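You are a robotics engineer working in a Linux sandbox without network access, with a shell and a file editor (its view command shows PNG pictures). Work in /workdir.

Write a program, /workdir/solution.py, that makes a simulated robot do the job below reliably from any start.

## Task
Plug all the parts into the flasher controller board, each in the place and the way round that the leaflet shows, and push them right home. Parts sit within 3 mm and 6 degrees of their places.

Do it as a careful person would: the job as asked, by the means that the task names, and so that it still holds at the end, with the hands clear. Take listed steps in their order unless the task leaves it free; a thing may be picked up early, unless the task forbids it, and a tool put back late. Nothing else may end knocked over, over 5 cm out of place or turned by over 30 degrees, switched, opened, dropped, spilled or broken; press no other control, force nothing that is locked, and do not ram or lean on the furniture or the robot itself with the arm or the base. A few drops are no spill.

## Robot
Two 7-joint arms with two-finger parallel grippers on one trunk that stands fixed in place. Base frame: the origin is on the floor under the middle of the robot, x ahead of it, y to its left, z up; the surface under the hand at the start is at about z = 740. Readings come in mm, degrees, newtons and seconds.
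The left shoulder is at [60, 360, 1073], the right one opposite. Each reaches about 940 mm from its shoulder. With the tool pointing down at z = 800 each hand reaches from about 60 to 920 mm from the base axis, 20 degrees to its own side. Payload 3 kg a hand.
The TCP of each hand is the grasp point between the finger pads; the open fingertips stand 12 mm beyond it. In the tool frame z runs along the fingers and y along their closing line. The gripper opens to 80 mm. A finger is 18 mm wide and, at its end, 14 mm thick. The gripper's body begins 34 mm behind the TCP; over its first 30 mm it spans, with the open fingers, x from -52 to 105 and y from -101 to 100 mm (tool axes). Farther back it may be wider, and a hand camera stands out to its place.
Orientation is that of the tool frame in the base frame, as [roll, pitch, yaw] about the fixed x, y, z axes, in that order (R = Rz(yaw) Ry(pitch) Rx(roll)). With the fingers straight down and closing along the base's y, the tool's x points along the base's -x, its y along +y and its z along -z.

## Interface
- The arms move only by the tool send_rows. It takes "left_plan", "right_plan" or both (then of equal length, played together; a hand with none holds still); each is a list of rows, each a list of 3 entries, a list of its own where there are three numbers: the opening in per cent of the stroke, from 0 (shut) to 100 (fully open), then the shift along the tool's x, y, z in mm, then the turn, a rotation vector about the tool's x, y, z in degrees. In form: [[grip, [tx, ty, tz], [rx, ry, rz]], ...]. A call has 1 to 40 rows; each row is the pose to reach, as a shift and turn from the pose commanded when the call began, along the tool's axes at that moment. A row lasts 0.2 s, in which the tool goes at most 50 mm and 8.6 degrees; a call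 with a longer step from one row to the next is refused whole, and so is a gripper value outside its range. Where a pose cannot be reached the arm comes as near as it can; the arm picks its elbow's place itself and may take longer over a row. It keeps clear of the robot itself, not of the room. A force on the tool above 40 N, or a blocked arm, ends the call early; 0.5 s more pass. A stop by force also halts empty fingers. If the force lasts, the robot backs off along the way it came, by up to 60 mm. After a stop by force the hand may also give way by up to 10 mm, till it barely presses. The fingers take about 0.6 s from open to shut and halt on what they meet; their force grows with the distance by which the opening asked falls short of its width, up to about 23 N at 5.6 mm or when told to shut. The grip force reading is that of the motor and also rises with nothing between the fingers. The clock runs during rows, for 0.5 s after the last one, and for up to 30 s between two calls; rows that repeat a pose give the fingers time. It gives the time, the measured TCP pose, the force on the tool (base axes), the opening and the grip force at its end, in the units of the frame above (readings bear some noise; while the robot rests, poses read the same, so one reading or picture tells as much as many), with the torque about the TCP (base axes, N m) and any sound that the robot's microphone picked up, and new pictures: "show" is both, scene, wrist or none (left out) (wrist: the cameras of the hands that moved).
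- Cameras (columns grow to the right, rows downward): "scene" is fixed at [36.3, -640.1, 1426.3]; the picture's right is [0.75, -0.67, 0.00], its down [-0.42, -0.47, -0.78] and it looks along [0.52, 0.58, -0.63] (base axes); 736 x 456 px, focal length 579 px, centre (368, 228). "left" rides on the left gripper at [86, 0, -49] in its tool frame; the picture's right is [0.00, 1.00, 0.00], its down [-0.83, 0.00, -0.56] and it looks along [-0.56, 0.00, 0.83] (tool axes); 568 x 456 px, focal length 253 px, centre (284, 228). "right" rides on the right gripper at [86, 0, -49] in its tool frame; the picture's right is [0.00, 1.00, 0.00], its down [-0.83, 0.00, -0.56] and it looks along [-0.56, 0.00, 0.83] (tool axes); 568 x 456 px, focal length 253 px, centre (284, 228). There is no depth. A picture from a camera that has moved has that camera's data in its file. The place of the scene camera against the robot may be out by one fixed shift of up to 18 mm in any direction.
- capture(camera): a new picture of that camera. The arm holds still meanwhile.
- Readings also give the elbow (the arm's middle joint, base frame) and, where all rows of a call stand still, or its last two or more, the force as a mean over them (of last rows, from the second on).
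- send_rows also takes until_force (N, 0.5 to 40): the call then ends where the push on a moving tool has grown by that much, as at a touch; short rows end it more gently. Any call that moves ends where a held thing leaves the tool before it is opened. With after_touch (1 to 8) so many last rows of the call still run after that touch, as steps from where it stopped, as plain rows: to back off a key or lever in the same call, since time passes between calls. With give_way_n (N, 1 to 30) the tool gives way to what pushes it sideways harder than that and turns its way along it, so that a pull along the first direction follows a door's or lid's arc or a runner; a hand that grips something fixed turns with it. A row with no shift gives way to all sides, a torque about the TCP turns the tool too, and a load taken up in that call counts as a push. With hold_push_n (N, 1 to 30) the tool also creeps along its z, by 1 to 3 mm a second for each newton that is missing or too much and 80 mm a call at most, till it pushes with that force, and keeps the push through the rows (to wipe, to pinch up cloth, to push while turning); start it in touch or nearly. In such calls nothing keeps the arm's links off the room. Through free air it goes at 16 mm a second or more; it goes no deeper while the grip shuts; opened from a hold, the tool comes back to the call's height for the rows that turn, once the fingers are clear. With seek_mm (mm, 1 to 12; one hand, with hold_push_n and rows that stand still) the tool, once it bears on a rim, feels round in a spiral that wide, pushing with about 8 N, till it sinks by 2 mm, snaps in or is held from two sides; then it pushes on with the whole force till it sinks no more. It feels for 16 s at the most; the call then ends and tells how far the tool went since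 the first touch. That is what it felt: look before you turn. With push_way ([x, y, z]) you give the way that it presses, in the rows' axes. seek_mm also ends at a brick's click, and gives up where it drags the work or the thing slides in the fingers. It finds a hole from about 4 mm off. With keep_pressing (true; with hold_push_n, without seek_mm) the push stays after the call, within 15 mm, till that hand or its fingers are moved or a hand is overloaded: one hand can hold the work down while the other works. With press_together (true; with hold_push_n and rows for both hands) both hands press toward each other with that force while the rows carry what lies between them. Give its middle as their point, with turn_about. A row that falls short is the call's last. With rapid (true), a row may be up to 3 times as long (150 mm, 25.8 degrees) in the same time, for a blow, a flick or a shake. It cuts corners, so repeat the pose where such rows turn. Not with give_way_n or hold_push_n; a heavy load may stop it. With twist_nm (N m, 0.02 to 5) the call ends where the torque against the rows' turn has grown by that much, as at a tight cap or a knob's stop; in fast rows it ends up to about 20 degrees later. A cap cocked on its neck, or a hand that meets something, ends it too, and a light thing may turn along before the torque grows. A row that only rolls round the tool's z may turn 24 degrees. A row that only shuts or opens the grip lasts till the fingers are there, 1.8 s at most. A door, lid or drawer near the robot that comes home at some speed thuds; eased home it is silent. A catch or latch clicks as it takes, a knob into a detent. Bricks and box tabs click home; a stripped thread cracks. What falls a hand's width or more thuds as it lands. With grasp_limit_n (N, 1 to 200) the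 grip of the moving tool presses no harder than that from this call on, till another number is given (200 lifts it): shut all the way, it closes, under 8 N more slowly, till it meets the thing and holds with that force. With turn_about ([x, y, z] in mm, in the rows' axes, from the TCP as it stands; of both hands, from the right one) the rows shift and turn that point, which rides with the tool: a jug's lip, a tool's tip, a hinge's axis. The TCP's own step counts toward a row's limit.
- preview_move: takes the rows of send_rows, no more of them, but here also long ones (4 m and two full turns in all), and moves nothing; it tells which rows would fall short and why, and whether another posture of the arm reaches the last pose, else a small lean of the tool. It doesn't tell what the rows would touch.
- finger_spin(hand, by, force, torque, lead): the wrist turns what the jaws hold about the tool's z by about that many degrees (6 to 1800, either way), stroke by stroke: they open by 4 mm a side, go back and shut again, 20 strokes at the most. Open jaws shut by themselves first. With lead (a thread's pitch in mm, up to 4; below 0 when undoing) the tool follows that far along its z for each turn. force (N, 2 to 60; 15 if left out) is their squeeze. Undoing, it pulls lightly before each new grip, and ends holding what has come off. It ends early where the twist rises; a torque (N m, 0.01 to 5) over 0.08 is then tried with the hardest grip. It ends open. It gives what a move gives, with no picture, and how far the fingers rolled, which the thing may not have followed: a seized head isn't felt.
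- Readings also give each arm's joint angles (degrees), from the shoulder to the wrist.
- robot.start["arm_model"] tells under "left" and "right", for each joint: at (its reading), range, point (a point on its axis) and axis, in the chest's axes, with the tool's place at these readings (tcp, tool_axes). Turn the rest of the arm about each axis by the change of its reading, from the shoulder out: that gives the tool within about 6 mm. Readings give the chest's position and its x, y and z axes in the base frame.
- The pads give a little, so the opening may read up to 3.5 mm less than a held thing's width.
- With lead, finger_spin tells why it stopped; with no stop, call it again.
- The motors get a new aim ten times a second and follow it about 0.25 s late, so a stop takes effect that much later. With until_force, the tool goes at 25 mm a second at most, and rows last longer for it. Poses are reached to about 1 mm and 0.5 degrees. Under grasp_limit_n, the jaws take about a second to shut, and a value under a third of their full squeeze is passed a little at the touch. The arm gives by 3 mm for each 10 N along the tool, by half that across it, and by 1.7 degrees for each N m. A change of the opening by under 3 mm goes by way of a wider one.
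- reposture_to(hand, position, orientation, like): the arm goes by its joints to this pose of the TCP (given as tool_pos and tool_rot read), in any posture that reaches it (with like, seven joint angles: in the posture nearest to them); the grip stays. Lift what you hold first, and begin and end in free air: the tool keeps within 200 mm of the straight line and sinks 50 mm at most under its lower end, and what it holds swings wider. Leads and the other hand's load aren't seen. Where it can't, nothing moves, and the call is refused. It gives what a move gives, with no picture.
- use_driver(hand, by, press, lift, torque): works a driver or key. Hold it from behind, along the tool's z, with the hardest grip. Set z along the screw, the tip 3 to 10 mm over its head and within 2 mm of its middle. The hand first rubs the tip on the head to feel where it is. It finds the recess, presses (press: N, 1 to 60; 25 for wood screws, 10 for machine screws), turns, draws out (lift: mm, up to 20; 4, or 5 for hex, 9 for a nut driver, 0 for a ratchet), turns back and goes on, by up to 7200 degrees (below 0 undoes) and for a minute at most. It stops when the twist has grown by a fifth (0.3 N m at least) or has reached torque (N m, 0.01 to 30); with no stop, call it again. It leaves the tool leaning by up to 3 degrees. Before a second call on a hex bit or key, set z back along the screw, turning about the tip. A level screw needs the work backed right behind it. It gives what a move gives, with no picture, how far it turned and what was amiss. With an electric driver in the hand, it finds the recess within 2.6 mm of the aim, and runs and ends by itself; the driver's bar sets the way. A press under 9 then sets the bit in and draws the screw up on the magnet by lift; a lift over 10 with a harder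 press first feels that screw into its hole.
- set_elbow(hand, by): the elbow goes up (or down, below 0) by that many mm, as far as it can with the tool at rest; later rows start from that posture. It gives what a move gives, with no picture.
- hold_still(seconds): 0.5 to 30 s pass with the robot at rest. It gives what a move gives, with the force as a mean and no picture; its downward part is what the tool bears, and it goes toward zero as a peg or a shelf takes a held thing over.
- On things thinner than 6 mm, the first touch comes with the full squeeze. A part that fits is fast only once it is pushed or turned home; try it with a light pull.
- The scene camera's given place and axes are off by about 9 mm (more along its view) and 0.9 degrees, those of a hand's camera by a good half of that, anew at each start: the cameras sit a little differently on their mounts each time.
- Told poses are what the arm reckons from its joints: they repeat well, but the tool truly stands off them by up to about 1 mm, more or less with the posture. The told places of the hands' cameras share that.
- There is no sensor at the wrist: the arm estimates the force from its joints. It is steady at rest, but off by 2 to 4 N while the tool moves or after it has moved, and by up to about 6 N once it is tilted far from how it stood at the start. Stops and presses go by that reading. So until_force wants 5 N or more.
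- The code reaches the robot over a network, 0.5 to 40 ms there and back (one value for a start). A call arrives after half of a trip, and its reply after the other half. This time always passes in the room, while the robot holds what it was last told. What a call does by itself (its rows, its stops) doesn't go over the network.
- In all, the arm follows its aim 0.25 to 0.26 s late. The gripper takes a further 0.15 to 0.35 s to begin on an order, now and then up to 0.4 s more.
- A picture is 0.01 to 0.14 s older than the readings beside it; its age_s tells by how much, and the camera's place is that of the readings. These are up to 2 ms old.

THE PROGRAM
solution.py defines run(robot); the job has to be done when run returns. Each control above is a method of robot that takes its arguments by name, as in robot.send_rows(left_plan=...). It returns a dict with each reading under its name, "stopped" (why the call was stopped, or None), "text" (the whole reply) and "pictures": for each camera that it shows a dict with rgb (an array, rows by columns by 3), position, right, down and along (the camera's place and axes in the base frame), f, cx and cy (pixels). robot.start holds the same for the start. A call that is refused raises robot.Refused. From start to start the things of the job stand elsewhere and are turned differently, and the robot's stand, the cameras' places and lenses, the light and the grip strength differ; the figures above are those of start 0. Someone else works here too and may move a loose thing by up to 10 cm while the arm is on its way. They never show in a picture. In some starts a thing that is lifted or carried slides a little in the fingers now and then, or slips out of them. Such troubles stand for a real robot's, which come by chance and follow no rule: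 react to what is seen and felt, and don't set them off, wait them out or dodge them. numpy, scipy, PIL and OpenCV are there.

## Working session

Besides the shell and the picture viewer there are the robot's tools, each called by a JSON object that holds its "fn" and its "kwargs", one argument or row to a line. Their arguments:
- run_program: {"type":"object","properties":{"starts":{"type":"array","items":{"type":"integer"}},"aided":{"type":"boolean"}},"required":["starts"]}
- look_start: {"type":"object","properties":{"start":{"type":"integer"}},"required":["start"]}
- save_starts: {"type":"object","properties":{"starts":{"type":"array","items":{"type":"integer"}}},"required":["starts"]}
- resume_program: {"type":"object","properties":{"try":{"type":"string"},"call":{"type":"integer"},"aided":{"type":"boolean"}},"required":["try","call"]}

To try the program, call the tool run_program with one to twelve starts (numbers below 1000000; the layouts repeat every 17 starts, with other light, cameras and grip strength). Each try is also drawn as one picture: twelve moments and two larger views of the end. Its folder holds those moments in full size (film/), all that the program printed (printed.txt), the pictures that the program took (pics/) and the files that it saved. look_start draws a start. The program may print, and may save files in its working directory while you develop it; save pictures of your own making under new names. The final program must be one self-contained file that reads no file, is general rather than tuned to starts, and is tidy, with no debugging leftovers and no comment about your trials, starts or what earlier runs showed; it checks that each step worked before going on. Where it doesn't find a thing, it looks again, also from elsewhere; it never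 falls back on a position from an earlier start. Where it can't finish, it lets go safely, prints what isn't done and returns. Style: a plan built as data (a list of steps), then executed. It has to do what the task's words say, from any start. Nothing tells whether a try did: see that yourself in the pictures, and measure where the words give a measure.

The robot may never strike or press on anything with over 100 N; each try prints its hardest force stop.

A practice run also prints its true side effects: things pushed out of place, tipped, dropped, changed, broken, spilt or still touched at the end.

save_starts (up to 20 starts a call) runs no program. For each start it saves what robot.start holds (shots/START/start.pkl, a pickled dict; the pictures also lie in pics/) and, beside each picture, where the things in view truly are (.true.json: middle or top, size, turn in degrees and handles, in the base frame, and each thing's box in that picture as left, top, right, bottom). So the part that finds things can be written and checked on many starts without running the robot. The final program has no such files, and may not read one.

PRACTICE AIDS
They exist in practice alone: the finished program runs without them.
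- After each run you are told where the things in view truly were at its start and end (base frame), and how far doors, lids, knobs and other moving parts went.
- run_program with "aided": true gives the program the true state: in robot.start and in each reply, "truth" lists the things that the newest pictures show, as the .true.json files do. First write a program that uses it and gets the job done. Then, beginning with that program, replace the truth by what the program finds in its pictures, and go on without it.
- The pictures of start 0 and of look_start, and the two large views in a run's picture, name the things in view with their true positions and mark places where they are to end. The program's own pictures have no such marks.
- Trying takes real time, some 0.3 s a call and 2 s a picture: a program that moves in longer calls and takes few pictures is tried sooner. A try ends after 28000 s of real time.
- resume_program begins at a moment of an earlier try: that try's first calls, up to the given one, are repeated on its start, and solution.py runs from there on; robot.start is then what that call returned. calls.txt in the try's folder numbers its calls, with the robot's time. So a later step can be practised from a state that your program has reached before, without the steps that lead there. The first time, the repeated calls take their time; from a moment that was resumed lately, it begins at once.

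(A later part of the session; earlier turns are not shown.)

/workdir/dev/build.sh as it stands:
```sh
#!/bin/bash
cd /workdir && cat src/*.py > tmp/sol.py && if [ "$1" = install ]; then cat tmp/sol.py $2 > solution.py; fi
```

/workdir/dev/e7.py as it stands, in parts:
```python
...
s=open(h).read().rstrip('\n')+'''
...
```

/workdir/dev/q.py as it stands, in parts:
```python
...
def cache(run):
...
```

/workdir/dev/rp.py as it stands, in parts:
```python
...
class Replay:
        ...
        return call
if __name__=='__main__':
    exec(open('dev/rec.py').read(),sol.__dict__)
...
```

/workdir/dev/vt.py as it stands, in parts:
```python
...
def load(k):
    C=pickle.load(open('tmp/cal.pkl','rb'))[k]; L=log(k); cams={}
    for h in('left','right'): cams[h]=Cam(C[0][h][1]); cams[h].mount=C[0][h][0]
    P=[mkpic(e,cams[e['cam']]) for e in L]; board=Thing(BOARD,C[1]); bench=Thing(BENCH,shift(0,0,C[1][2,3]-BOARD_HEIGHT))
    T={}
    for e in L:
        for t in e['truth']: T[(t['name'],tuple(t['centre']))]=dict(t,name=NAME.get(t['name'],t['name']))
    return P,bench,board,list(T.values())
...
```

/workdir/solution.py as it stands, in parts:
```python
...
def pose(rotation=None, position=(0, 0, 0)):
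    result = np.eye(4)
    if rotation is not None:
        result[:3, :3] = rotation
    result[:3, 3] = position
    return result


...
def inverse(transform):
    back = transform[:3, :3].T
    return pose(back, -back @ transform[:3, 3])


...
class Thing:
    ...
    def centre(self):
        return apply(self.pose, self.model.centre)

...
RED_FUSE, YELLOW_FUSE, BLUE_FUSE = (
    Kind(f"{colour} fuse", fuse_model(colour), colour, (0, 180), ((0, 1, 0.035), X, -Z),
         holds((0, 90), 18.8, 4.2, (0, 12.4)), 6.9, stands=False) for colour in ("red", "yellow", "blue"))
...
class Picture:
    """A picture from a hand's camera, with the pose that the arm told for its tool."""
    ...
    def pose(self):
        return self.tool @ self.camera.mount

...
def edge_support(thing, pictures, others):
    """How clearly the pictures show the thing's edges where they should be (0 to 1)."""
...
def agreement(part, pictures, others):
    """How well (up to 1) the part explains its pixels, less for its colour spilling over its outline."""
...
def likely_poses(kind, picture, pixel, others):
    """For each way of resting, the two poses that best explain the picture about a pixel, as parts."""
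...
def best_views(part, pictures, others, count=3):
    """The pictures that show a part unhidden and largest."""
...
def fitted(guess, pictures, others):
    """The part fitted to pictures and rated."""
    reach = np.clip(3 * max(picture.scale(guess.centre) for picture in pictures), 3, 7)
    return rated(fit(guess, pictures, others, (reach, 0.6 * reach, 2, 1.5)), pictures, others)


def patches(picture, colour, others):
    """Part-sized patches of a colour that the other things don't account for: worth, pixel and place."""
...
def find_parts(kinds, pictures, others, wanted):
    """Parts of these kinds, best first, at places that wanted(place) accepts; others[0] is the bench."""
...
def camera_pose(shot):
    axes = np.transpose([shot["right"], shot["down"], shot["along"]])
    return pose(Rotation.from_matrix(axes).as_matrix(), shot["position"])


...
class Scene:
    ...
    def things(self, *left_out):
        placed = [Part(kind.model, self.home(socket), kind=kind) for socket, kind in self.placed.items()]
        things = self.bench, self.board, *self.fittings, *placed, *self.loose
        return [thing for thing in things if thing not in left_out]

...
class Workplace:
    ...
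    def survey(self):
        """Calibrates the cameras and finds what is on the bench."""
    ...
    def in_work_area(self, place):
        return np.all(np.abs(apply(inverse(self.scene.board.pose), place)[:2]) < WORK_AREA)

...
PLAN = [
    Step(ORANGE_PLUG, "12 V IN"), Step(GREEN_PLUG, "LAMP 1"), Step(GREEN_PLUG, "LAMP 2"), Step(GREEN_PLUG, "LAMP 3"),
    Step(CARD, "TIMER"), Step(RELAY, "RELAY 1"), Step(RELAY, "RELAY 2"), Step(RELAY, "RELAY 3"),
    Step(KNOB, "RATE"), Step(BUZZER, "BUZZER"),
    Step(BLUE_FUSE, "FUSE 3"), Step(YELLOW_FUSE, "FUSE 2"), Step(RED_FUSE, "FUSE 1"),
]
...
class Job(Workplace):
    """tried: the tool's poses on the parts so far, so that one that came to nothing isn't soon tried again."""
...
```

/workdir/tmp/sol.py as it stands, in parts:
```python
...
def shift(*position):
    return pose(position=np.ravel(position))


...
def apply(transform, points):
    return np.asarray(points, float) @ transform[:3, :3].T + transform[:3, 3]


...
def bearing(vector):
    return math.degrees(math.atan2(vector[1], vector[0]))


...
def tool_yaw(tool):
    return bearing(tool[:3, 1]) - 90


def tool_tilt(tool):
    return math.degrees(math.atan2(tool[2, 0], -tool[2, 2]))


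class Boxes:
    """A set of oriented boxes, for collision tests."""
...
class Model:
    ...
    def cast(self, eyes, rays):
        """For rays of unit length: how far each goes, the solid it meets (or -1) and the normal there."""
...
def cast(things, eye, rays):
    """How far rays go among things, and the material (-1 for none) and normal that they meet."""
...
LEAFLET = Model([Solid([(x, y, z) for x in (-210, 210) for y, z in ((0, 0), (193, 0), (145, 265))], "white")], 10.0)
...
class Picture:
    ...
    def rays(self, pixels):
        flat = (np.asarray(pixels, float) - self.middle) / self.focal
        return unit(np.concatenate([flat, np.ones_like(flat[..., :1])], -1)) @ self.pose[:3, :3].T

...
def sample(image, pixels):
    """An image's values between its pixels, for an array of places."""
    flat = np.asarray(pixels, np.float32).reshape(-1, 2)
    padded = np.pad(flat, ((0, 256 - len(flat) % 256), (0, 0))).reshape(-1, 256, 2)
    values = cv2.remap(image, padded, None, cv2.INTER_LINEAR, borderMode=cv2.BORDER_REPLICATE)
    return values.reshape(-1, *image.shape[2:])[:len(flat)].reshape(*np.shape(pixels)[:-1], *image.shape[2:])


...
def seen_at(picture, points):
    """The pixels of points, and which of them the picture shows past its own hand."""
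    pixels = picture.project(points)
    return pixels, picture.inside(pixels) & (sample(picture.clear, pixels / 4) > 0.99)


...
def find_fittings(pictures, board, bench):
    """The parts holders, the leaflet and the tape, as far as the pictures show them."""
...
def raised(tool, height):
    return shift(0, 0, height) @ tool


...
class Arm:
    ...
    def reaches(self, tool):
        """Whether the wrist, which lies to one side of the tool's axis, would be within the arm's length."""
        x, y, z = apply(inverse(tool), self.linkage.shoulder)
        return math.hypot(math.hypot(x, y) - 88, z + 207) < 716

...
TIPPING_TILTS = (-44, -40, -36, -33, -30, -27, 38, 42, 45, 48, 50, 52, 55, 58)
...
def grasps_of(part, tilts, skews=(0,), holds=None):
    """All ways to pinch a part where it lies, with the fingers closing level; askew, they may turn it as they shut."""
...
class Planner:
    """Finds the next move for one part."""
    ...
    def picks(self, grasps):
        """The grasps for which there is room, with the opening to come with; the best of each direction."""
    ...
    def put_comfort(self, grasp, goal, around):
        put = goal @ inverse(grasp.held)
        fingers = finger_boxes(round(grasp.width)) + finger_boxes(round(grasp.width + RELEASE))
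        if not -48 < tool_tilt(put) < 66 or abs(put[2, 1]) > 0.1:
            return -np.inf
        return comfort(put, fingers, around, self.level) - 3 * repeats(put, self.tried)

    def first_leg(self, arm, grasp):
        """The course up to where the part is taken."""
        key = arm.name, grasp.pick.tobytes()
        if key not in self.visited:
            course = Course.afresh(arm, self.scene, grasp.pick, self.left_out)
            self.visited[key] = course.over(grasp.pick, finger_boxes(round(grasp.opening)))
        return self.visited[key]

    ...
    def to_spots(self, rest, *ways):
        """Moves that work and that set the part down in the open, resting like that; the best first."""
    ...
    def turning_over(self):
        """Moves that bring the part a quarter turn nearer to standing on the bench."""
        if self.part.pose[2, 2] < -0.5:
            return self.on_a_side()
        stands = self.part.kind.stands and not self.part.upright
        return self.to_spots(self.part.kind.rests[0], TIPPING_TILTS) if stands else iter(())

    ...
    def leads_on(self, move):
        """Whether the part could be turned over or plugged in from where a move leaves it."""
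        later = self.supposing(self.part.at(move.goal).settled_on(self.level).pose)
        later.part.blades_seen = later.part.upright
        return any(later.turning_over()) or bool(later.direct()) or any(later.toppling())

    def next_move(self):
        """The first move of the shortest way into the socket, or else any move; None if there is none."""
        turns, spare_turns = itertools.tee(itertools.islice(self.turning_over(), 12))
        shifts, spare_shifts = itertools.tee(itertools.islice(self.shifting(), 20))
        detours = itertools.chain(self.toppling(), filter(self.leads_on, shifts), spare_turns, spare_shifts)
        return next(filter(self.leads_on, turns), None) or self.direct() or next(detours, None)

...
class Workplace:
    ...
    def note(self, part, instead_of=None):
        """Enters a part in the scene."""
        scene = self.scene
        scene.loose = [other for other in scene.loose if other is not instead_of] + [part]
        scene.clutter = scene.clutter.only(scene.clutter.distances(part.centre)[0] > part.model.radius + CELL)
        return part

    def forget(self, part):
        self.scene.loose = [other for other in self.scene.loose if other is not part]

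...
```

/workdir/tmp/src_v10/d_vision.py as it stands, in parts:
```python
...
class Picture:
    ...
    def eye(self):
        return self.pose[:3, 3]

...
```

View /workdir/tmp/pv1.png

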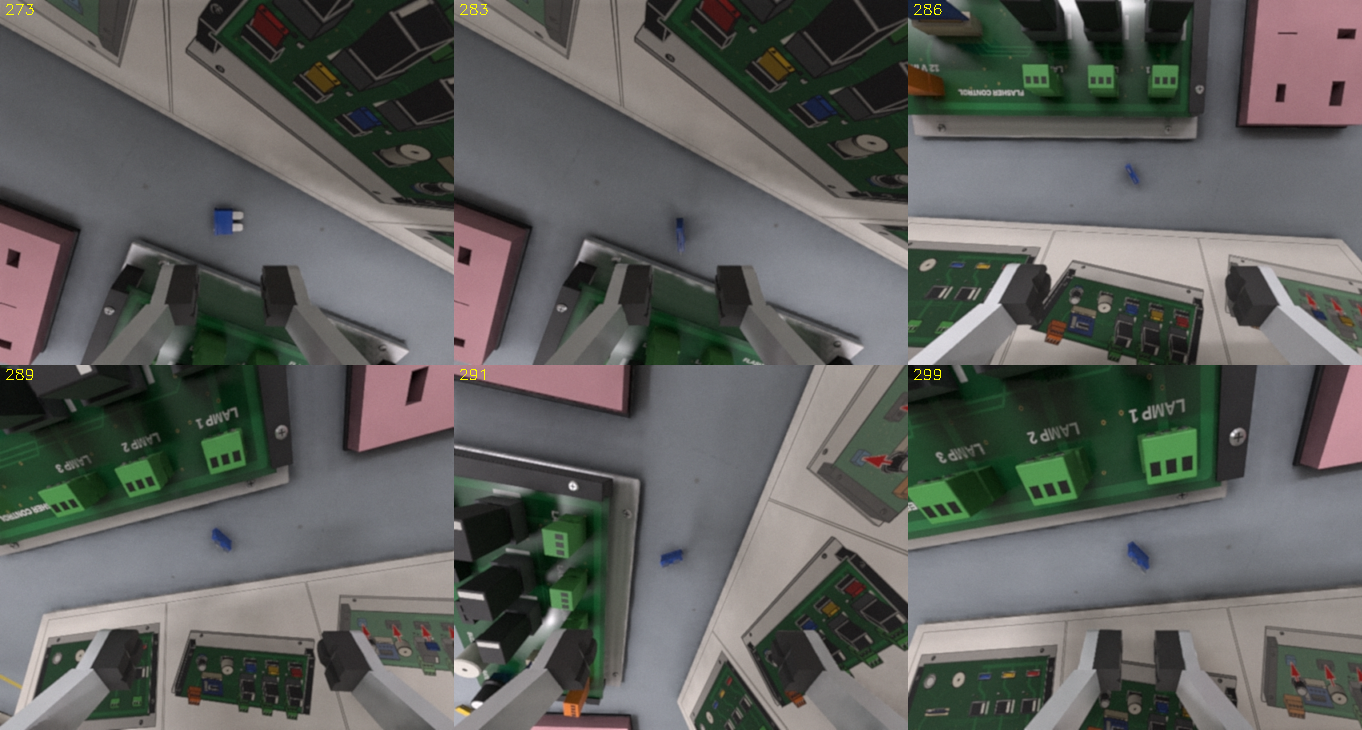

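View /workdir/runs/024_start5102/film.png

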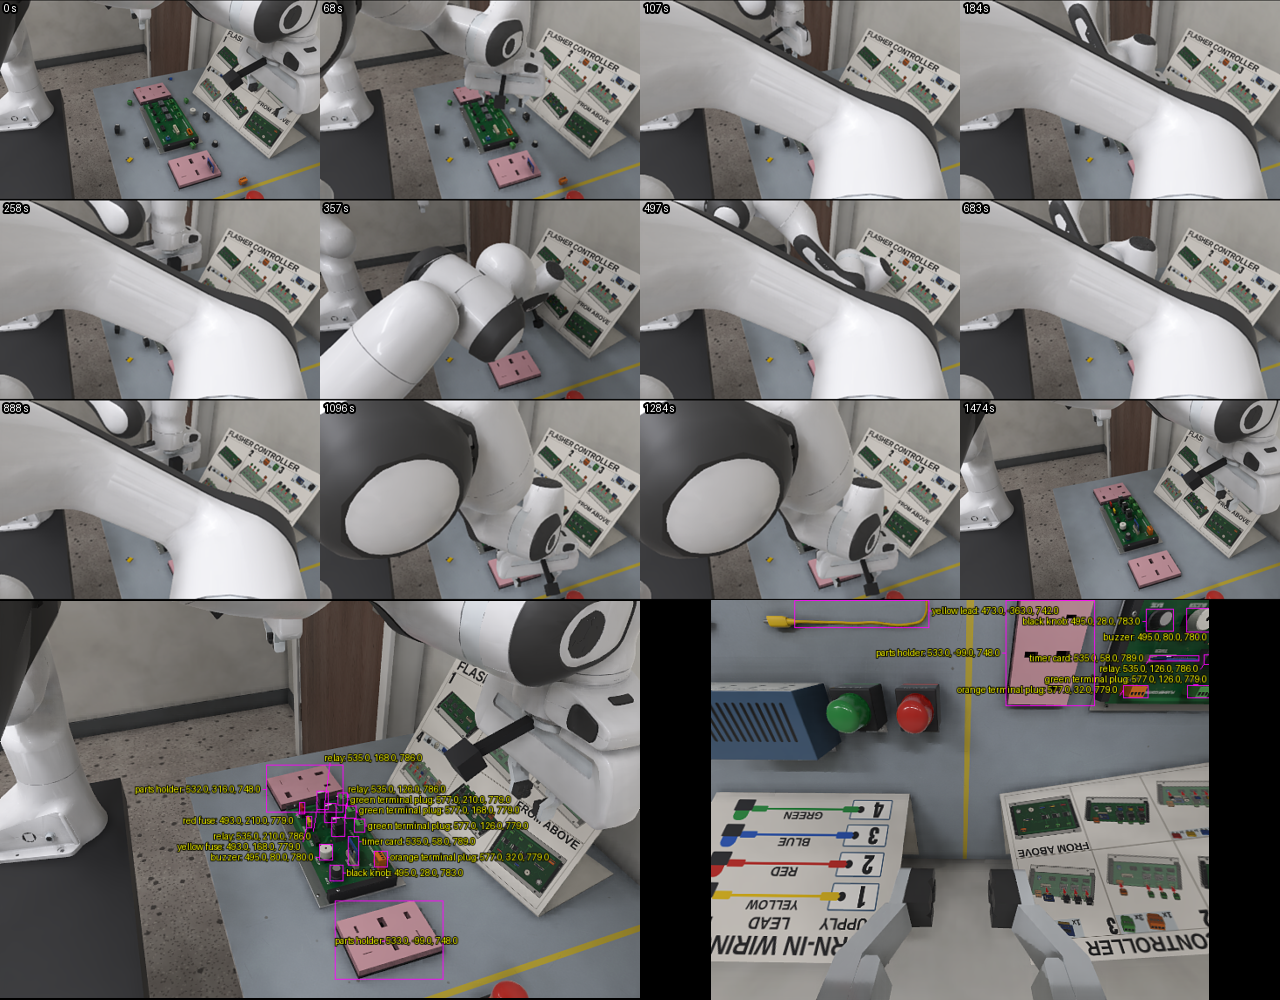

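```bash
cd /workdir
cat > dev/early.py <<'EOF'

# ---- DEV ONLY: end at the second impasse ----
class _End(BaseException): pass
_print0 = print
_SEEN = []
def print(*a):
    _print0(*a)
    if 'nowhere' in str(a[0]) or 'too many' in str(a[0]): _SEEN.append(1)
    if len(_SEEN) > 1 or (_SEEN and 'nowhere' in str(a[0])): raise _End()
_run1 = run
def run(robot):
    try: _run1(robot)
    except _End: pass
EOF
cat dev/rec.py dev/early.py > tmp/x.py; dev/build.sh install tmp/x.py; cat > dev/y1.py <<'EOF'
# heights of carried moves
import sys,pickle,glob,numpy as np
from scipy.spatial.transform import Rotation as Ro
rows=[]
for f in sorted(glob.glob(f'/workdir/runs/{sys.argv[1]}*/rec.pkl')):
    log,_=pickle.load(open(f,'rb')); rd=dict(log[0][2])
    for n,(nm,kw,r) in enumerate(log[1:],1):
        if nm=='send_rows':
            h='left' if 'left_plan' in kw else 'right'; P=kw[h+'_plan']
            if P[0][0]==0 and rd[h+'_width']>1.5 and len(P)>6 and 'until_force' not in kw:
                R=Ro.from_euler('xyz',rd[h+'_tool_rot'],degrees=True).as_matrix(); pts=np.array([rd[h+'_tool_pos']+R@np.array(p[1]) for p in P])
                rows.append((f.split('/')[-2],n,len(P),pts[:,2].max()-740,(pts[:,2]-740).mean(),pts[0].round(),pts[-1].round()))
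        if nm!='capture' and not isinstance(r,str): rd.update(r)
H=np.array([r[3] for r in rows]); N=np.array([r[2] for r in rows]); print(len(H),np.percentile(H,[10,50,75,90,97,100]).round(),'rows',N.sum(), 'rows over 140',N[H>140].sum())
for r in rows:
    if r[3]>170: print(*r)
EOF
python3 dev/y1.py 023
```

```text
190 [ 73. 103. 113. 121. 138. 177.] rows 2957 rows over 140 43
023_start207 47 26 177.20000000000005 171.4307692307692 [ 706. -404.  834.] [ 726. -176.  917.]
```

{"fn": "run_program", "kwargs": {
  "starts": [5108,5102],
  "aided": true
}}

```text
start 5108: the program ran to its end; ended at 659 s after 342 calls; force stops 0; side effects: none; picture: runs/026_start5108/film.png
truly, at the start (base frame, mm): relay middle [649.0, 250.0, 758.0], turned 135.0 degrees; red fuse middle [420.0, 247.0, 742.0], turned -31.0 degrees; green terminal plug middle [332.0, 335.0, 751.0], turned -109.0 degrees; relay middle [529.0, 395.0, 758.0], turned -42.0 degrees; yellow fuse middle [399.0, -108.0, 742.0], turned 130.0 degrees; green terminal plug middle [534.0, 260.0, 751.0], turned 179.0 degrees; relay middle [368.0, 201.0, 758.0], turned 8.0 degrees; blue fuse middle [655.0, 192.0, 742.0], turned -154.0 degrees; green terminal plug middle [674.0, -61.0, 751.0], turned -101.0 degrees; orange terminal plug middle [571.0, -159.0, 760.0], turned 98.0 degrees; timer card middle [612.0, -154.0, 769.0], turned -82.0 degrees; buzzer middle [421.0, 165.0, 752.0], turned 118.0 degrees; black knob middle [337.0, -16.0, 749.0], turned 175.0 degrees; parts holder middle [533.0, 332.0, 748.0], turned -90.0 degrees; parts holder middle [568.0, -137.0, 748.0], turned -82.0 degrees; leaflet middle [795.0, 179.0, 873.0], turned -93.0 degrees
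truly, at the end (base frame, mm): relay middle [535.0, 210.0, 786.0], turned -90.0 degrees; red fuse middle [493.0, 210.0, 779.0], turned 90.0 degrees; green terminal plug middle [577.0, 126.0, 779.0], turned -90.0 degrees; relay middle [535.0, 126.0, 786.0], turned -90.0 degrees; yellow fuse middle [493.0, 168.0, 779.0], turned 90.0 degrees; green terminal plug middle [577.0, 210.0, 780.0], turned -90.0 degrees; relay middle [535.0, 168.0, 786.0], turned -90.0 degrees; blue fuse middle [493.0, 126.0, 779.0], turned 90.0 degrees; green terminal plug middle [577.0, 168.0, 779.0], turned -90.0 degrees; orange terminal plug middle [577.0, 32.0, 779.0], turned -90.0 degrees; timer card middle [535.0, 58.0, 789.0], turned -90.0 degrees; buzzer middle [495.0, 80.0, 780.0], turned 92.0 degrees; black knob middle [495.0, 28.0, 783.0], turned 180.0 degrees; parts holder middle [533.0, 332.0, 748.0], turned -90.0 degrees; parts holder middle [569.0, -137.0, 748.0], turned -82.0 degrees; leaflet middle [795.0, 179.0, 873.0], turned -93.0 degrees
All the parts are plugged in.

start 5102: the program ran to its end; ended at 637 s after 328 calls; force stops 0; side effects: none; picture: runs/026_start5102/film.png
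truly, at the start (base frame, mm): relay middle [673.0, 92.0, 758.0], turned -74.0 degrees; red fuse middle [490.0, 374.0, 742.0], turned 179.0 degrees; green terminal plug middle [425.0, 281.0, 751.0], turned -39.0 degrees; relay middle [422.0, 44.0, 758.0], turned -85.0 degrees; yellow fuse middle [352.0, 8.0, 742.0], turned 38.0 degrees; green terminal plug middle [647.0, 216.0, 751.0], turned -79.0 degrees; relay middle [343.0, 137.0, 758.0], turned -111.0 degrees; blue fuse middle [649.0, 404.0, 742.0], turned 63.0 degrees; green terminal plug middle [568.0, -15.0, 751.0], turned -80.0 degrees; orange terminal plug middle [649.0, -193.0, 751.0], turned 3.0 degrees; timer card middle [575.0, -122.0, 769.0], turned -90.0 degrees; buzzer middle [643.0, 145.0, 752.0], turned -156.0 degrees; black knob middle [647.0, -28.0, 749.0], turned -58.0 degrees; parts holder middle [532.0, 316.0, 748.0], turned -87.0 degrees; parts holder middle [534.0, -99.0, 748.0], turned -90.0 degrees; yellow lead middle [473.0, -363.0, 742.0]
truly, at the end (base frame, mm): relay middle [535.0, 210.0, 786.0], turned -90.0 degrees; red fuse middle [493.0, 210.0, 779.0], turned 90.0 degrees; green terminal plug middle [577.0, 126.0, 779.0], turned -91.0 degrees; relay middle [535.0, 168.0, 786.0], turned -90.0 degrees; yellow fuse middle [493.0, 168.0, 779.0], turned 90.0 degrees; green terminal plug middle [577.0, 210.0, 779.0], turned -90.0 degrees; relay middle [535.0, 126.0, 786.0], turned -90.0 degrees; blue fuse middle [493.0, 126.0, 779.0], turned 90.0 degrees; green terminal plug middle [577.0, 168.0, 780.0], turned -90.0 degrees; orange terminal plug middle [577.0, 32.0, 779.0], turned -90.0 degrees; timer card middle [535.0, 58.0, 789.0], turned -90.0 degrees; buzzer middle [495.0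, 80.0, 780.0], turned -91.0 degrees; black knob middle [495.0, 28.0, 783.0], turned -58.0 degrees; parts holder middle [532.0, 316.0, 748.0], turned -87.0 degrees; parts holder middle [533.0, -99.0, 748.0], turned -90.0 degrees; yellow lead middle [473.0, -363.0, 742.0]
All the parts are plugged in.
```

```bash
cd /workdir; cp tmp/final_v10.py solution.py; grep -A12 'FUSE 3' runs/026_start5108/log.txt | head -14| cut -c1-150; grep -A8 'FUSE 3' runs/026_start5102/log.txt | head -9 | cut -c1-150; grep -h -E 'FUSE . .*~' runs/0{18,19,22,23,26}_*/log.txt | cut -c1-100 | head -50; cd dev; cat > y2.py <<'EOF'
from rp import *
import json
def job_of(run):
    f=f'tmp/job_{run}.pkl'; R=Replay(run); job=Job(R,PLAN); job.search=lambda:None
    import q; q.cache(run); job.survey(); return job,R
job,R=job_of('026_start5108'); sc=job.scene
sc.placed={s.socket:s.kind for s in PLAN[:10]}; sc.loose=[p for p in sc.loose if p.kind in (RED_FUSE,YELLOW_FUSE)]
def pic(n,width=80,run='024_start5108'):
    f=glob.glob(f'runs/{run}/pics/{n:03d}_*.json')[0]; j=json.load(open(f)); j['rgb']=cv2.imread(f[:-4]+'png')[...,::-1].copy()
    a=job.arms['right' in f]; return Picture(j,a.camera,camera_pose(j)@inverse(a.camera.told),width)
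def show(p): return (p.kind.name,p.centre.round(1).tolist(),p.pose[2,:3].round(2).tolist(),round(p.merit,2))
if __name__=='__main__':
  for ns,w in (((286,289,291),80),((295,297,299),13),((323,326,330),13),((353,355,357),13)):
    P=[pic(n,w) for n in ns]; O=sc.things()
    print(ns,[show(p) for p in find_parts([BLUE_FUSE],P,O,job.in_work_area)])
    for p in P[:2]:
      for a,px,pl in patches(p,'blue',O):
        if not job.in_work_area(pl): continue
        print('  patch',round(a),pl.round())
        for g in likely_poses(BLUE_FUSE,p,px,O):
            V=best_views(g,P,O)
            if V: f=fitted(g,V,O); print('     ',g.pose[2,:3].round(1),len(V),round(agreement(g,V,O),2),show(f),round(agreement(f,V,O),2),round(edge_support(f,V,O),2))
EOF
timeout 500 python3 y2.py
```

```text
[230] FUSE 3 [656. 193. 742.] up 0.0 l~(-154,15|-0,15 w19+9)
[234]   look [-1.5 -0.3  0.2] merit 0.89 lead 0.0 calls 1
[241]   held [-0.   0.  -0.2] [-0.   0.1 -0. ] true [0.5 0.3 0.3]
[247]   look [0.2 0.1 0. ] merit 0.87 lead 0.0 calls 1
[247] FUSE 3 [374. 142. 742.] up 0.0 r>(89,-30|-180,58 w19+9)
[252]   look [-0.5  0.8  0.1] merit 0.82 lead 0.0 calls 1
[259]   held [ 0.1  0.  -0. ] [-0. -0.  0.] true [ 1.3  0.5 -0.1]
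[262]   push True off [-0.4  0.2 -1.7] snap 
[265]   seat True [ 0.2  0.7 -0.  -0.4  0.1  0. ] merit 0.56 calls 1
[265] FUSE 2 [ 400. -108.  742.] up 0.0 r~(40,-0|-270,-0 w19+9)
[269]   look [-0.5  0.2  0.5] merit 0.78 lead 0.0 calls 1
[276]   held [-0.1 -0.  -0.2] [ 0.   0.6 -0. ] true [ 0.4 -0.4  0.5]
[282]   look [-0.5  0.   0.4] merit 0.79 lead 0.0 calls 1
[282] FUSE 2 [ 422. -161.  742.] up 0.1 r>(90,45|0,-42 w19+9)
[234] FUSE 3 [649. 404. 742.] up 0.0 l~(-27,-0|90,0 w19+9)
[238]   look [-0.1 -0.5  0.1] merit 0.89 lead 0.0 calls 1
[245]   held [-0.2 -0.  -0.2] [ 0.  -0.6 -0. ] true [ 0.7 -0.3  0.1]
[251]   look [ 0.1 -0.5  0.1] merit 0.87 lead 0.0 calls 1
[251] FUSE 3 [678. 350. 742.] up 0.0 l>(-90,-30|-180,58 w19+9)
[255]   look [ 0.1 -0.   0.1] merit 0.81 lead 0.0 calls 1
[262]   held [0.  0.  0.1] [-0.   0.5  0. ] true [-0.5 -0.2  0.4]
[265]   push True off [ 0.3 -0.6 -1. ] snap 
[268]   seat True [-0.3  0.5  0.1 -0.3 -0.1  0. ] merit 0.64 calls 1
[338] FUSE 2 [ 409. -195.  742.] up 0.0 r~(41,15|90,15 w19+9)
[376] FUSE 1 [630. 158. 742.] up 0.0 l~(-16,-0|-45,0 w19+9)
[306] FUSE 3 [838.  84. 742.] up 0.0 l~(-190,15|-90,15 w19+9)
[342] FUSE 2 [ 686. -141.  746.] up 0.0 r~(-258,-0|-270,-1 w19+9)
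[378] FUSE 1 [815. 204. 742.] up 0.0 l~(-94,-0|-45,-0 w19+9)
[239] FUSE 3 [ 554. -134.  742.] up 0.0 r~(-27,-0|-225,-0 w19+9)
[273] FUSE 2 [809. -92. 742.] up 0.0 r~(9,-0|0,-0 w19+9)
[308] FUSE 1 [836. -46. 742.] up 0.0 r~(-196,22|-0,22 w19+9)
[302] FUSE 3 [454. 346. 743.] up 0.0 l~(4,-0|-90,-0 w19+9)
[337] FUSE 2 [432. -52. 743.] up 0.0 r~(-29,-0|-90,0 w19+9)
[227] FUSE 2 [ 580. -127.  742.] up 0.0 r~(-268,-0|0,-1 w19+9)
[263] FUSE 1 [404.  89. 742.] up 0.0 l~(-106,-0|0,-0 w19+9)
[246] FUSE 3 [ 631. -186.  742.] up 0.0 r~(-214,30|0,30 w19+9)
[257] FUSE 3 [ 623. -122.  742.] up 0.0 r~(-36,-0|0,0 w19+9)
[292] FUSE 2 [595. -17. 742.] up 0.0 r~(44,-0|-0,-0 w19+9)
[231] FUSE 3 [656. 192. 742.] up 0.0 l~(-153,15|-0,15 w19+9)
[266] FUSE 2 [ 400. -108.  742.] up 0.0 r~(39,-0|-45,-0 w19+9)
[300] FUSE 1 [420. 247. 742.] up 0.0 l~(60,15|0,15 w19+9)
[267] FUSE 3 [526. 122. 743.] up 0.0 l~(22,-0|90,0 w19+9)
[323] FUSE 1 [ 775. -130.  743.] up 0.0 r~(-2,-0|-225,0 w19+9)
[282] FUSE 3 [577. 168. 742.] up 0.0 l~(-11,-0|-90,-0 w19+9)
[300] FUSE 3 [534.  80. 742.] up 0.0 l~(-90,-0|-270,1 w19+9)
[319] FUSE 3 [566.   4. 742.] up 0.0 l~(-4,-0|-0,0 w19+9)
[338] FUSE 3 [567.  10. 742.] up 0.0 l~(-89,-15|0,-15 w19+9)
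[389] FUSE 2 [835. -85. 742.] up 0.0 r~(36,-15|0,-15 w19+9)
[406] FUSE 2 [534.  14. 743.] up 0.0 l~(-90,-0|-45,-0 w19+9)
[441] FUSE 1 [839. 310. 742.] up 0.0 l~(-106,-0|0,-0 w19+9)
[229] FUSE 3 [720.  34. 742.] up 0.0 l~(15,-0|0,0 w19+9)
[283] FUSE 1 [472. 317. 742.] up 0.0 l~(12,-0|-45,0 w19+9)
[294] FUSE 1 [472. 316. 743.] up 0.1 l~(-168,-0|0,-2 w19+9)
[306] FUSE 1 [491. 377. 742.] up 0.0 l~(12,-0|-45,1 w19+9)
[293] FUSE 3 [576. 168. 742.] up 0.0 l~(-12,-0|-135,-0 w19+9)
[349] FUSE 2 [835. -84. 742.] up 0.0 r~(36,-15|45,-15 w19+9)
[384] FUSE 1 [839. 311. 742.] up 0.0 l~(-106,-0|-0,-0 w19+9)
[429] FUSE 1 [649. 112. 792.] up -0.9 l~(-1,22|0,-4 w19+9)
[240] FUSE 3 [649. 404. 743.] up 0.0 l~(-28,-0|-270,0 w19+9)
[294] FUSE 1 [490. 374. 743.] up 0.0 l~(-92,-0|45,0 w19+9)
[222] FUSE 3 [405.  56. 742.] up 0.0 l~(-4,-0|-270,-0 w19+9)
[262] FUSE 3 [498. 127. 793.] up -1.0 l~(-92,-0|-45,3 w4+4)
[290] FUSE 3 [676. 316. 742.] up 0.0 l~(45,-15|-90,-15 w19+9)
[324] FUSE 2 [ 535. -194.  742.] up 0.0 r~(-74,-0|0,0 w19+9)
[342] FUSE 2 [660. -50. 743.] up 0.1 l~(1,-0|-90,1 w19+9)
[376] FUSE 1 [637. 237. 742.] up 0.0 l~(-169,-0|-90,-0 w19+9)
[419] FUSE 1 [385. 433. 742.] up 0.0 l~(-31,-0|-135,-0 w19+9)
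[217] FUSE 3 [602.  79. 742.] up 0.0 l~(15,-0|0,0 w19+9)
[253] FUSE 2 [318.  -6. 742.] up 0.0 l~(-160,-0|0,0 w19+9)
[292] FUSE 1 [337.  48. 742.] up 0.0 r~(24,-0|45,0 w19+9)
[258] FUSE 3 [756. 142. 742.] up 0.0 l~(-142,-0|-45,-0 w19+9)
[265] FUSE 1 [421.  55. 743.] up 0.0 l~(-98,-0|0,0 w19+9)
[235] FUSE 2 [ 529. -268.  743.] up 0.0 r~(-14,-0|-90,-0 w19+9)
(286, 289, 291) [('blue fuse', [645.6, 188.2, 749.6], [0.0, 0.01, -1.0], np.float64(0.53))]
  patch 67 [640. 190. 755.]
      [0. 1. 0.] 3 -0.03 ('blue fuse', [645.9, 188.0, 742.0], [-0.0, 1.0, 0.04], np.float64(0.14)) -0.02 0.12
      [0. 1. 0.] 3 -0.0 ('blue fuse', [650.1, 184.7, 742.0], [-0.0, 1.0, 0.03], np.float64(0.2)) 0.02 0.1
      [1. 0. 0.] 3 0.54 ('blue fuse', [645.8, 189.0, 749.4], [1.0, -0.0, -0.0], np.float64(0.38)) 0.52 0.16
      [1. 0. 0.] 3 0.25 ('blue fuse', [639.7, 185.3, 749.4], [1.0, 0.0, 0.0], np.float64(0.25)) 0.22 0.12
      [ 0.  0. -1.] 3 0.61 ('blue fuse', [645.6, 188.2, 749.6], [0.0, 0.0, -1.0], np.float64(0.53)) 0.66 0.25
      [ 0.  0. -1.] 3 -0.03 ('blue fuse', [646.6, 188.5, 749.6], [0.0, -0.0, -1.0], np.float64(0.15)) 0.22 0.1
(295, 297, 299) [('blue fuse', [645.8, 188.8, 749.7], [-0.0, 0.01, -1.0], np.float64(0.57))]
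  patch 61 [643. 184. 755.]
      [0. 1. 0.] 3 -0.05 ('blue fuse', [647.0, 190.0, 742.1], [0.0, 1.0, 0.04], np.float64(-0.03)) -0.11 0.1
      [0. 1. 0.] 3 -0.15 ('blue fuse', [642.9, 191.9, 742.0], [-0.0, 1.0, 0.03], np.float64(0.13)) -0.1 0.08
      [1. 0. 0.] 3 0.24 ('blue fuse', [646.4, 189.1, 749.4], [1.0, 0.0, -0.0], np.float64(0.43)) 0.49 0.19
      [1. 0. 0.] 3 0.21 ('blue fuse', [639.8, 185.5, 749.4], [1.0, 0.0, 0.0], np.float64(0.22)) 0.26 0.12
      [ 0.  0. -1.] 3 0.59 ('blue fuse', [645.8, 188.8, 749.6], [-0.0, 0.0, -1.0], np.float64(0.56)) 0.65 0.27
      [ 0.  0. -1.] 3 -0.17 ('blue fuse', [647.1, 189.6, 749.6], [-0.0, -0.0, -1.0], np.float64(-0.05)) -0.1 0.08
(323, 326, 330) [('blue fuse', [374.3, 142.1, 749.7], [0.0, -0.0, -1.0], np.float64(0.56))]
  patch 57 [373. 136. 755.]
      [0. 1. 0.] 3 -0.15 ('blue fuse', [371.0, 144.1, 742.0], [-0.0, 1.0, 0.03], np.float64(0.14)) -0.09 0.08
      [0. 1. 0.] 3 -0.05 ('blue fuse', [376.5, 141.8, 742.0], [0.0, 1.0, 0.04], np.float64(0.14)) -0.05 0.08
      [1. 0. 0.] 3 0.19 ('blue fuse', [369.6, 137.4, 749.4], [1.0, 0.0, -0.0], np.float64(0.23)) 0.28 0.13
      [1. 0. 0.] 3 0.23 ('blue fuse', [374.7, 142.4, 749.4], [1.0, -0.0, 0.0], np.float64(0.42)) 0.48 0.19
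      [ 0.  0. -1.] 3 0.57 ('blue fuse', [374.3, 142.1, 749.6], [0.0, -0.0, -1.0], np.float64(0.55)) 0.65 0.25
      [ 0.  0. -1.] 3 -0.17 ('blue fuse', [375.6, 143.3, 749.6], [0.0, -0.0, -1.0], np.float64(-0.05)) -0.07 0.08
(353, 355, 357) [('blue fuse', [373.9, 124.9, 749.7], [0.0, 0.01, -1.0], np.float64(0.54))]
  patch 100 [367. 126. 755.]
      [0. 1. 0.] 3 -0.07 ('blue fuse', [374.0, 125.0, 742.1], [0.0, 1.0, 0.04], np.float64(-0.0)) -0.14 0.12
      [0. 1. 0.] 3 -0.13 ('blue fuse', [376.6, 128.1, 742.1], [0.0, 1.0, 0.03], np.float64(0.12)) -0.08 0.08
      [1. 0. 0.] 3 0.25 ('blue fuse', [374.0, 124.2, 749.4], [1.0, 0.01, 0.0], np.float64(0.43)) 0.48 0.2
      [1. 0. 0.] 3 0.24 ('blue fuse', [369.3, 129.7, 749.4], [1.0, 0.0, -0.0], np.float64(0.22)) 0.28 0.11
      [ 0.  0. -1.] 3 0.59 ('blue fuse', [373.9, 124.9, 749.7], [0.0, 0.0, -1.0], np.float64(0.54)) 0.62 0.25
      [ 0.  0. -1.] 3 -0.15 ('blue fuse', [375.8, 124.2, 749.6], [0.0, -0.0, -1.0], np.float64(-0.03)) -0.07 0.07
```

```bash
cd /workdir/dev; cat > y3.py <<'EOF'
from y2 import *
def desc(m):
    put=m.goal@inverse(m.grasp.held); return f"{m.arm.name[0]}{'>' if m.plugs_in else '~'}({tool_yaw(m.grasp.pick):.0f},{tool_tilt(m.grasp.pick):.0f}|{tool_yaw(put):.0f},{tool_tilt(put):.0f} w{m.grasp.width:.1f}) at {m.goal[:3,3].round()} up {m.goal[2,:3].round(1)} worth {m.grasp.worth:.1f}"
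if __name__=='__main__':
  for ns,w in (((295,297,299),13),((323,326,330),13),((353,355,357),13)):
    P=[pic(n,w) for n in ns]; O=sc.things(); part=find_parts([BLUE_FUSE],P,O,job.in_work_area)[0]; job.note(part); print(show(part))
    pl=Planner(sc,job.arms,part,'FUSE 3',[])
    for m in itertools.islice(pl.turning_over(),12): print('   turn',desc(m),pl.leads_on(m))
    print('  next',desc(pl.next_move())); job.forget(part)
EOF
timeout 500 python3 y3.py
```

```text
('blue fuse', [645.8, 188.8, 749.7], [-0.0, 0.01, -1.0], np.float64(0.57))
  next l~(30,-0|-135,-0 w4.2) at [374. 142. 753.] up [ 0.  0. -1.] worth 19.5
('blue fuse', [374.3, 142.1, 749.7], [0.0, -0.0, -1.0], np.float64(0.56))
  next l~(-135,-0|-45,-0 w4.2) at [374. 126. 753.] up [ 0.  0. -1.] worth 20.8
('blue fuse', [373.9, 124.9, 749.7], [0.0, 0.01, -1.0], np.float64(0.54))
   turn r~(-225,55|-270,-35 w4.2) at [374.  27. 753.] up [1. 0. 0.] worth 13.2 False
   turn r~(-225,52|-225,-38 w4.2) at [376.  28. 753.] up [1. 0. 0.] worth 12.9 False
   turn r~(-225,55|45,-35 w4.2) at [388. 332. 753.] up [1. 0. 0.] worth 13.2 False
   turn r~(-225,55|0,-35 w4.2) at [387. 334. 753.] up [1. 0. 0.] worth 13.2 False
   turn r~(-225,55|-270,-35 w4.2) at [390. 331. 753.] up [1. 0. 0.] worth 13.2 True
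  next r~(-225,55|-270,-35 w4.2) at [390. 331. 753.] up [1. 0. 0.] worth 13.2
```

```bash
cd /workdir/dev; cat > y4.py <<'EOF'
from y3 import *
P=[pic(n,13) for n in (323,326,330)]; O=sc.things(); part=find_parts([BLUE_FUSE],P,O,job.in_work_area)[0]; job.note(part)
pl=Planner(sc,job.arms,part,'FUSE 3',[])
for up in (4,6,8):
  flat=shift(0,0,sc.level)@raised(BLUE_FUSE.rests[0],up)
  G=[g for g in grasps_of(part,TIPPING_TILTS) if g.width>10]; print(up,len(G))
  ok=[replace(g,worth=g.worth+pl.put_comfort(g,flat,Boxes())) for g in G]; ok=[g for g in ok if g.worth>-99]; print('  put ok',len(ok),sorted({round(tool_tilt(g.pick)) for g in ok}))
  pk=pl.picks(ok); print('  picks',[(round(tool_yaw(g.pick)),round(tool_tilt(g.pick)),round(g.worth,1),[bool(a.reaches(g.pick) and pl.first_leg(a,g)) for a in job.arms]) for g in pk])
  print('  moves',[desc(m) for m in itertools.islice(pl.to_spots(raised(BLUE_FUSE.rests[0],up),TIPPING_TILTS),2)])
EOF
timeout 500 python3 y4.py
```

```text
4 743
  put ok 4 [-44, -40]
  picks []
  moves []
6 743
  put ok 10 [-44, -40, 58]
  picks []
  moves []
8 743
  put ok 20 [-44, -40, -36, 58]
  picks []
  moves []
```

```bash
cd /workdir/dev; cat > y5.py <<'EOF'
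from y2 import *
fs=sorted(int(f.split('/')[-1].split('_')[0]) for f in glob.glob('runs/024_start5108/pics/*.json'))
fs=[n for n in fs if 500<n<760]; T=np.array([374,126,750.]); O=sc.things(); Q=[]
for n in fs:
    p=pic(n); px,seen=seen_at(p,T[None])
    if seen[0] and np.linalg.norm(p.eye-T)<330:
        L=[(round(a),pl.round()) for a,_,pl in patches(p,'blue',O) if math.dist(pl,T)<30]
        F=find_parts([BLUE_FUSE],[p],O,lambda q:math.dist(q,T)<40)
        print(n,p.eye.round(),px.round()[0],round(np.linalg.norm(p.eye-T)),L,[show(f) for f in F])
EOF
timeout 500 python3 y5.py; grep -n -A22 'def edge_support' ../src/d_vision.py
```

```text
504 [323. 173. 866.] [288. 280.] 135 [] [('blue fuse', [404.6, 98.3, 749.4], [1.0, -0.0, 0.0], np.float64(0.48))]
511 [323. 175. 865.] [287. 280.] 135 [] []
513 [298. 131. 873.] [286. 260.] 145 [(75, array([369., 127., 755.]))] [('blue fuse', [374.0, 126.2, 749.6], [-0.0, 0.0, -1.0], np.float64(0.55))]
515 [365. 200. 875.] [287. 259.] 146 [] []
533 [ 421.  248. 1011.] [166. 181.] 292 [] []
535 [422. 107. 968.] [306. 128.] 224 [] []
537 [472. 228. 930.] [ 93. 174.] 229 [(16, array([379., 131., 755.]))] [('blue fuse', [373.8, 125.9, 749.6], [-0.0, 0.0, -1.0], np.float64(0.4))]
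548 [ 425.   -7. 1017.] [409. 177.] 303 [] []
550 [425. 132. 978.] [274. 131.] 234 [] []
552 [471.  12. 939.] [468. 187.] 241 [] []
556 [342. 125. 932.] [286. 230.] 184 [] []
558 [280. 148. 887.] [288. 233.] 167 [(48, array([367., 129., 755.]))] [('blue fuse', [373.8, 126.3, 749.6], [0.0, 0.0, -1.0], np.float64(0.47))]
560 [357. 205. 897.] [289. 240.] 167 [] []
579 [332. 228. 930.] [141. 243.] 211 [] []
581 [271. 253. 887.] [153. 271.] 214 [] []
583 [346. 309. 896.] [277. 348.] 236 [(13, array([371., 137., 755.]))] [('blue fuse', [374.2, 125.1, 749.6], [0.0, -0.0, -1.0], np.float64(0.42))]
585 [331.   7. 931.] [444. 245.] 221 [(26, array([372., 121., 755.]))] [('blue fuse', [374.5, 126.4, 749.6], [-0.0, 0.0, -1.0], np.float64(0.49))]
587 [270.  32. 886.] [474. 208.] 195 [(42, array([368., 121., 755.]))] [('blue fuse', [379.8, 131.6, 742.1], [0.0, 1.0, 0.03], np.float64(0.63))]
589 [348.  89. 896.] [356.  26.] 153 [(25, array([373., 125., 755.]))] [('blue fuse', [374.4, 126.2, 749.6], [0.0, -0.01, -1.0], np.float64(0.5))]
595 [516. 309. 896.] [ 62. 322.] 274 [(8, array([381., 136., 755.]))] [('blue fuse', [368.7, 118.9, 742.0], [0.0, 1.0, 0.03], np.float64(0.46))]
673 [ 421.  248. 1010.] [165. 180.] 291 [] []
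675 [423. 106. 969.] [307. 128.] 225 [] []
678 [472. 229. 930.] [ 92. 174.] 229 [(15, array([379., 131., 755.]))] [('blue fuse', [373.8, 125.6, 749.6], [-0.0, -0.0, -1.0], np.float64(0.39))]
688 [ 425.   -8. 1018.] [409. 178.] 304 [] []
690 [425. 131. 978.] [275. 129.] 233 [] []
692 [472.  12. 939.] [468. 185.] 241 [] []
696 [344. 124. 931.] [287. 230.] 183 [] []
698 [280. 149. 887.] [287. 232.] 168 [(46, array([368., 128., 755.]))] [('blue fuse', [374.7, 126.1, 749.6], [0.0, -0.0, -1.0], np.float64(0.48))]
700 [356. 204. 897.] [287. 239.] 167 [] []
720 [332. 228. 930.] [141. 245.] 211 [] []
722 [270. 253. 886.] [154. 271.] 213 [] []
724 [346. 308. 897.] [277. 348.] 235 [] []
726 [332.   8. 932.] [443. 245.] 221 [(26, array([372., 122., 755.]))] [('blue fuse', [374.6, 126.5, 749.6], [-0.0, 0.0, -1.0], np.float64(0.5))]
728 [270.  33. 886.] [476. 208.] 195 [(43, array([367., 121., 755.]))] [('blue fuse', [379.5, 131.7, 742.1], [0.0, 1.0, 0.03], np.float64(0.64))]
730 [347.  89. 897.] [356.  30.] 154 [(25, array([373., 125., 755.]))] [('blue fuse', [374.2, 126.7, 749.6], [0.0, -0.01, -1.0], np.float64(0.48))]
736 [517. 310. 896.] [ 64. 321.] 275 [(8, array([382., 135., 755.]))] [('blue fuse', [368.5, 119.1, 742.0], [0.0, 1.0, 0.03], np.float64(0.49))]
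246:def edge_support(thing, pictures, others):
247-    """How clearly the pictures show the thing's edges where they should be (0 to 1)."""
248-    found, total = 0.0, 3.0
249-    for picture in pictures:
250-        edges = visible_edges(picture, thing, others)
251-        if len(edges.points):
252-            offset, clarity = find_edges(picture, edges, 1.5)
253-            found += edges.weight @ (clarity * np.exp(-0.5 * (offset / 0.7) ** 2))
254-            total += edges.weight.sum()
255-    return found / total
```

```bash
cd /workdir/dev; cat > y6.py <<'EOF'
# false fuses: merits of fuse findings where no fuse is
from rp import *
def job(run):
    R=Replay(run); jb=Job(R,PLAN); jb.search=lambda:None; P=[]
    def stock(pictures): P.extend(pictures); jb.scene.fittings=find_fittings(pictures,jb.scene.board,jb.scene.bench)
    jb.take_stock=stock
    try: jb.survey()
    except Stop: return run+' diverged'
    T=[t for e in R.log[:R.n+1] if not isinstance(e[2],str) for t in e[2].get('truth') or []]; out=run
    for p in find_parts([RED_FUSE,YELLOW_FUSE,BLUE_FUSE],P,jb.scene.things(),jb.in_work_area):
        t=min(T,key=lambda t:math.dist(t['centre'],p.centre))
        if t['name']==p.kind.name and math.dist(t['centre'],p.centre)<5: out+=f' {p.merit:.2f}'
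        else: out+=f"\n    FALSE {p.kind.name} {p.centre.round()} up {p.pose[2,:3].round(1)} {p.merit:.2f} near {t['name']} {math.dist(t['centre'],p.centre):.0f}\n"
    return out
if __name__=='__main__':
    from multiprocessing import Pool
    with Pool(2) as pool:
        for o in pool.imap(job,sys.argv[1:]): print(o,flush=True)
EOF
timeout 570 python3 y6.py $(ls ../runs | grep -E '^(023|019)')
```

```text
019_start104 0.91 0.77 0.73
019_start108 0.88 0.82 0.79
019_start115 0.95 0.80 0.74
019_start116 0.93 0.92 0.77
019_start117 0.93 0.91 0.85
019_start118 0.86 0.84 0.83
019_start119 0.87 0.83 0.79
019_start120 0.91 0.83 0.77
019_start123 0.88 0.88 0.76
019_start127 0.95 0.82 0.80
019_start128 0.87 0.84 0.82
019_start131 0.87 0.81 0.73
023_start205 0.92 0.90 0.81
023_start206 0.88 0.85 0.75
023_start207 0.87 0.80 0.79
023_start208 0.86 0.84 0.76
023_start211 0.92 0.89 0.80
023_start214 0.90 0.85 0.65
023_start217 0.94 0.88 0.74
023_start218 0.94 0.92 0.84
023_start3005 0.98 0.91 0.86
023_start3007 0.90 0.86 0.86
023_start3008 0.91 0.86 0.84
023_start3010 0.89 0.82 0.74
```

```bash
cd /workdir/dev; cat > y7.py <<'EOF'
from y2 import *
L=[t for t in sc.fittings if t.model is LEAFLET][0]; print(L.pose[:3,3],bearing(L.pose[:3,0]))
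fs=sorted(int(f.split('/')[-1].split('_')[0]) for f in glob.glob('runs/024_start5108/pics/*.json'))
xs=np.arange(-190,191,10.); 
for n in [n for n in fs if 270<n<700]:
    p=pic(n); ys=np.arange(-30,50,1.)
    pts=apply(L.pose,[(x,y,0) for y in ys for x in xs]); px,seen=seen_at(p,pts); seen&=cast([sc.board],p.eye,p.rays(px))[1]<0
    g=sample(p.colours,np.where(seen[:,None],px,0)); w=(g[:,0]-g[:,2]).reshape(len(ys),-1); ok=seen.reshape(len(ys),-1).all(0)
    if ok.sum()>8 and np.linalg.norm(p.eye-pts.mean(0))<330:
        prof=np.median(w[:,ok],axis=1); print(n,p.eye.round(),int(ok.sum()),ys[np.argmax(np.convolve(np.gradient(prof),np.ones(3),'same'))])
EOF
timeout 500 python3 y7.py
```

```text
[701.49 183.67 739.92] -92.85245715931299
273 [718. 225. 865.] 17 -4.0
283 [717. 223. 864.] 17 -4.0
286 [623. 190. 932.] 25 -1.0
289 [562. 215. 887.] 30 1.0
291 [637. 272. 896.] 33 -1.0
295 [573. 145. 847.] 20 4.0
297 [618. 109. 861.] 27 0.0
299 [563. 201. 860.] 22 4.0
531 [534. 257. 999.] 39 0.0
537 [472. 228. 930.] 14 4.0
593 [440. 253. 888.] 20 8.0
618 [661. 229. 930.] 36 9.0
620 [600. 253. 888.] 37 10.0
622 [676. 309. 896.] 36 9.0
624 [600.  33. 888.] 19 11.0
626 [677.  90. 896.] 14 20.0
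628 [556. -11. 892.] 27 22.0
671 [534. 258. 999.] 39 18.0
678 [472. 229. 930.] 14 23.0
```

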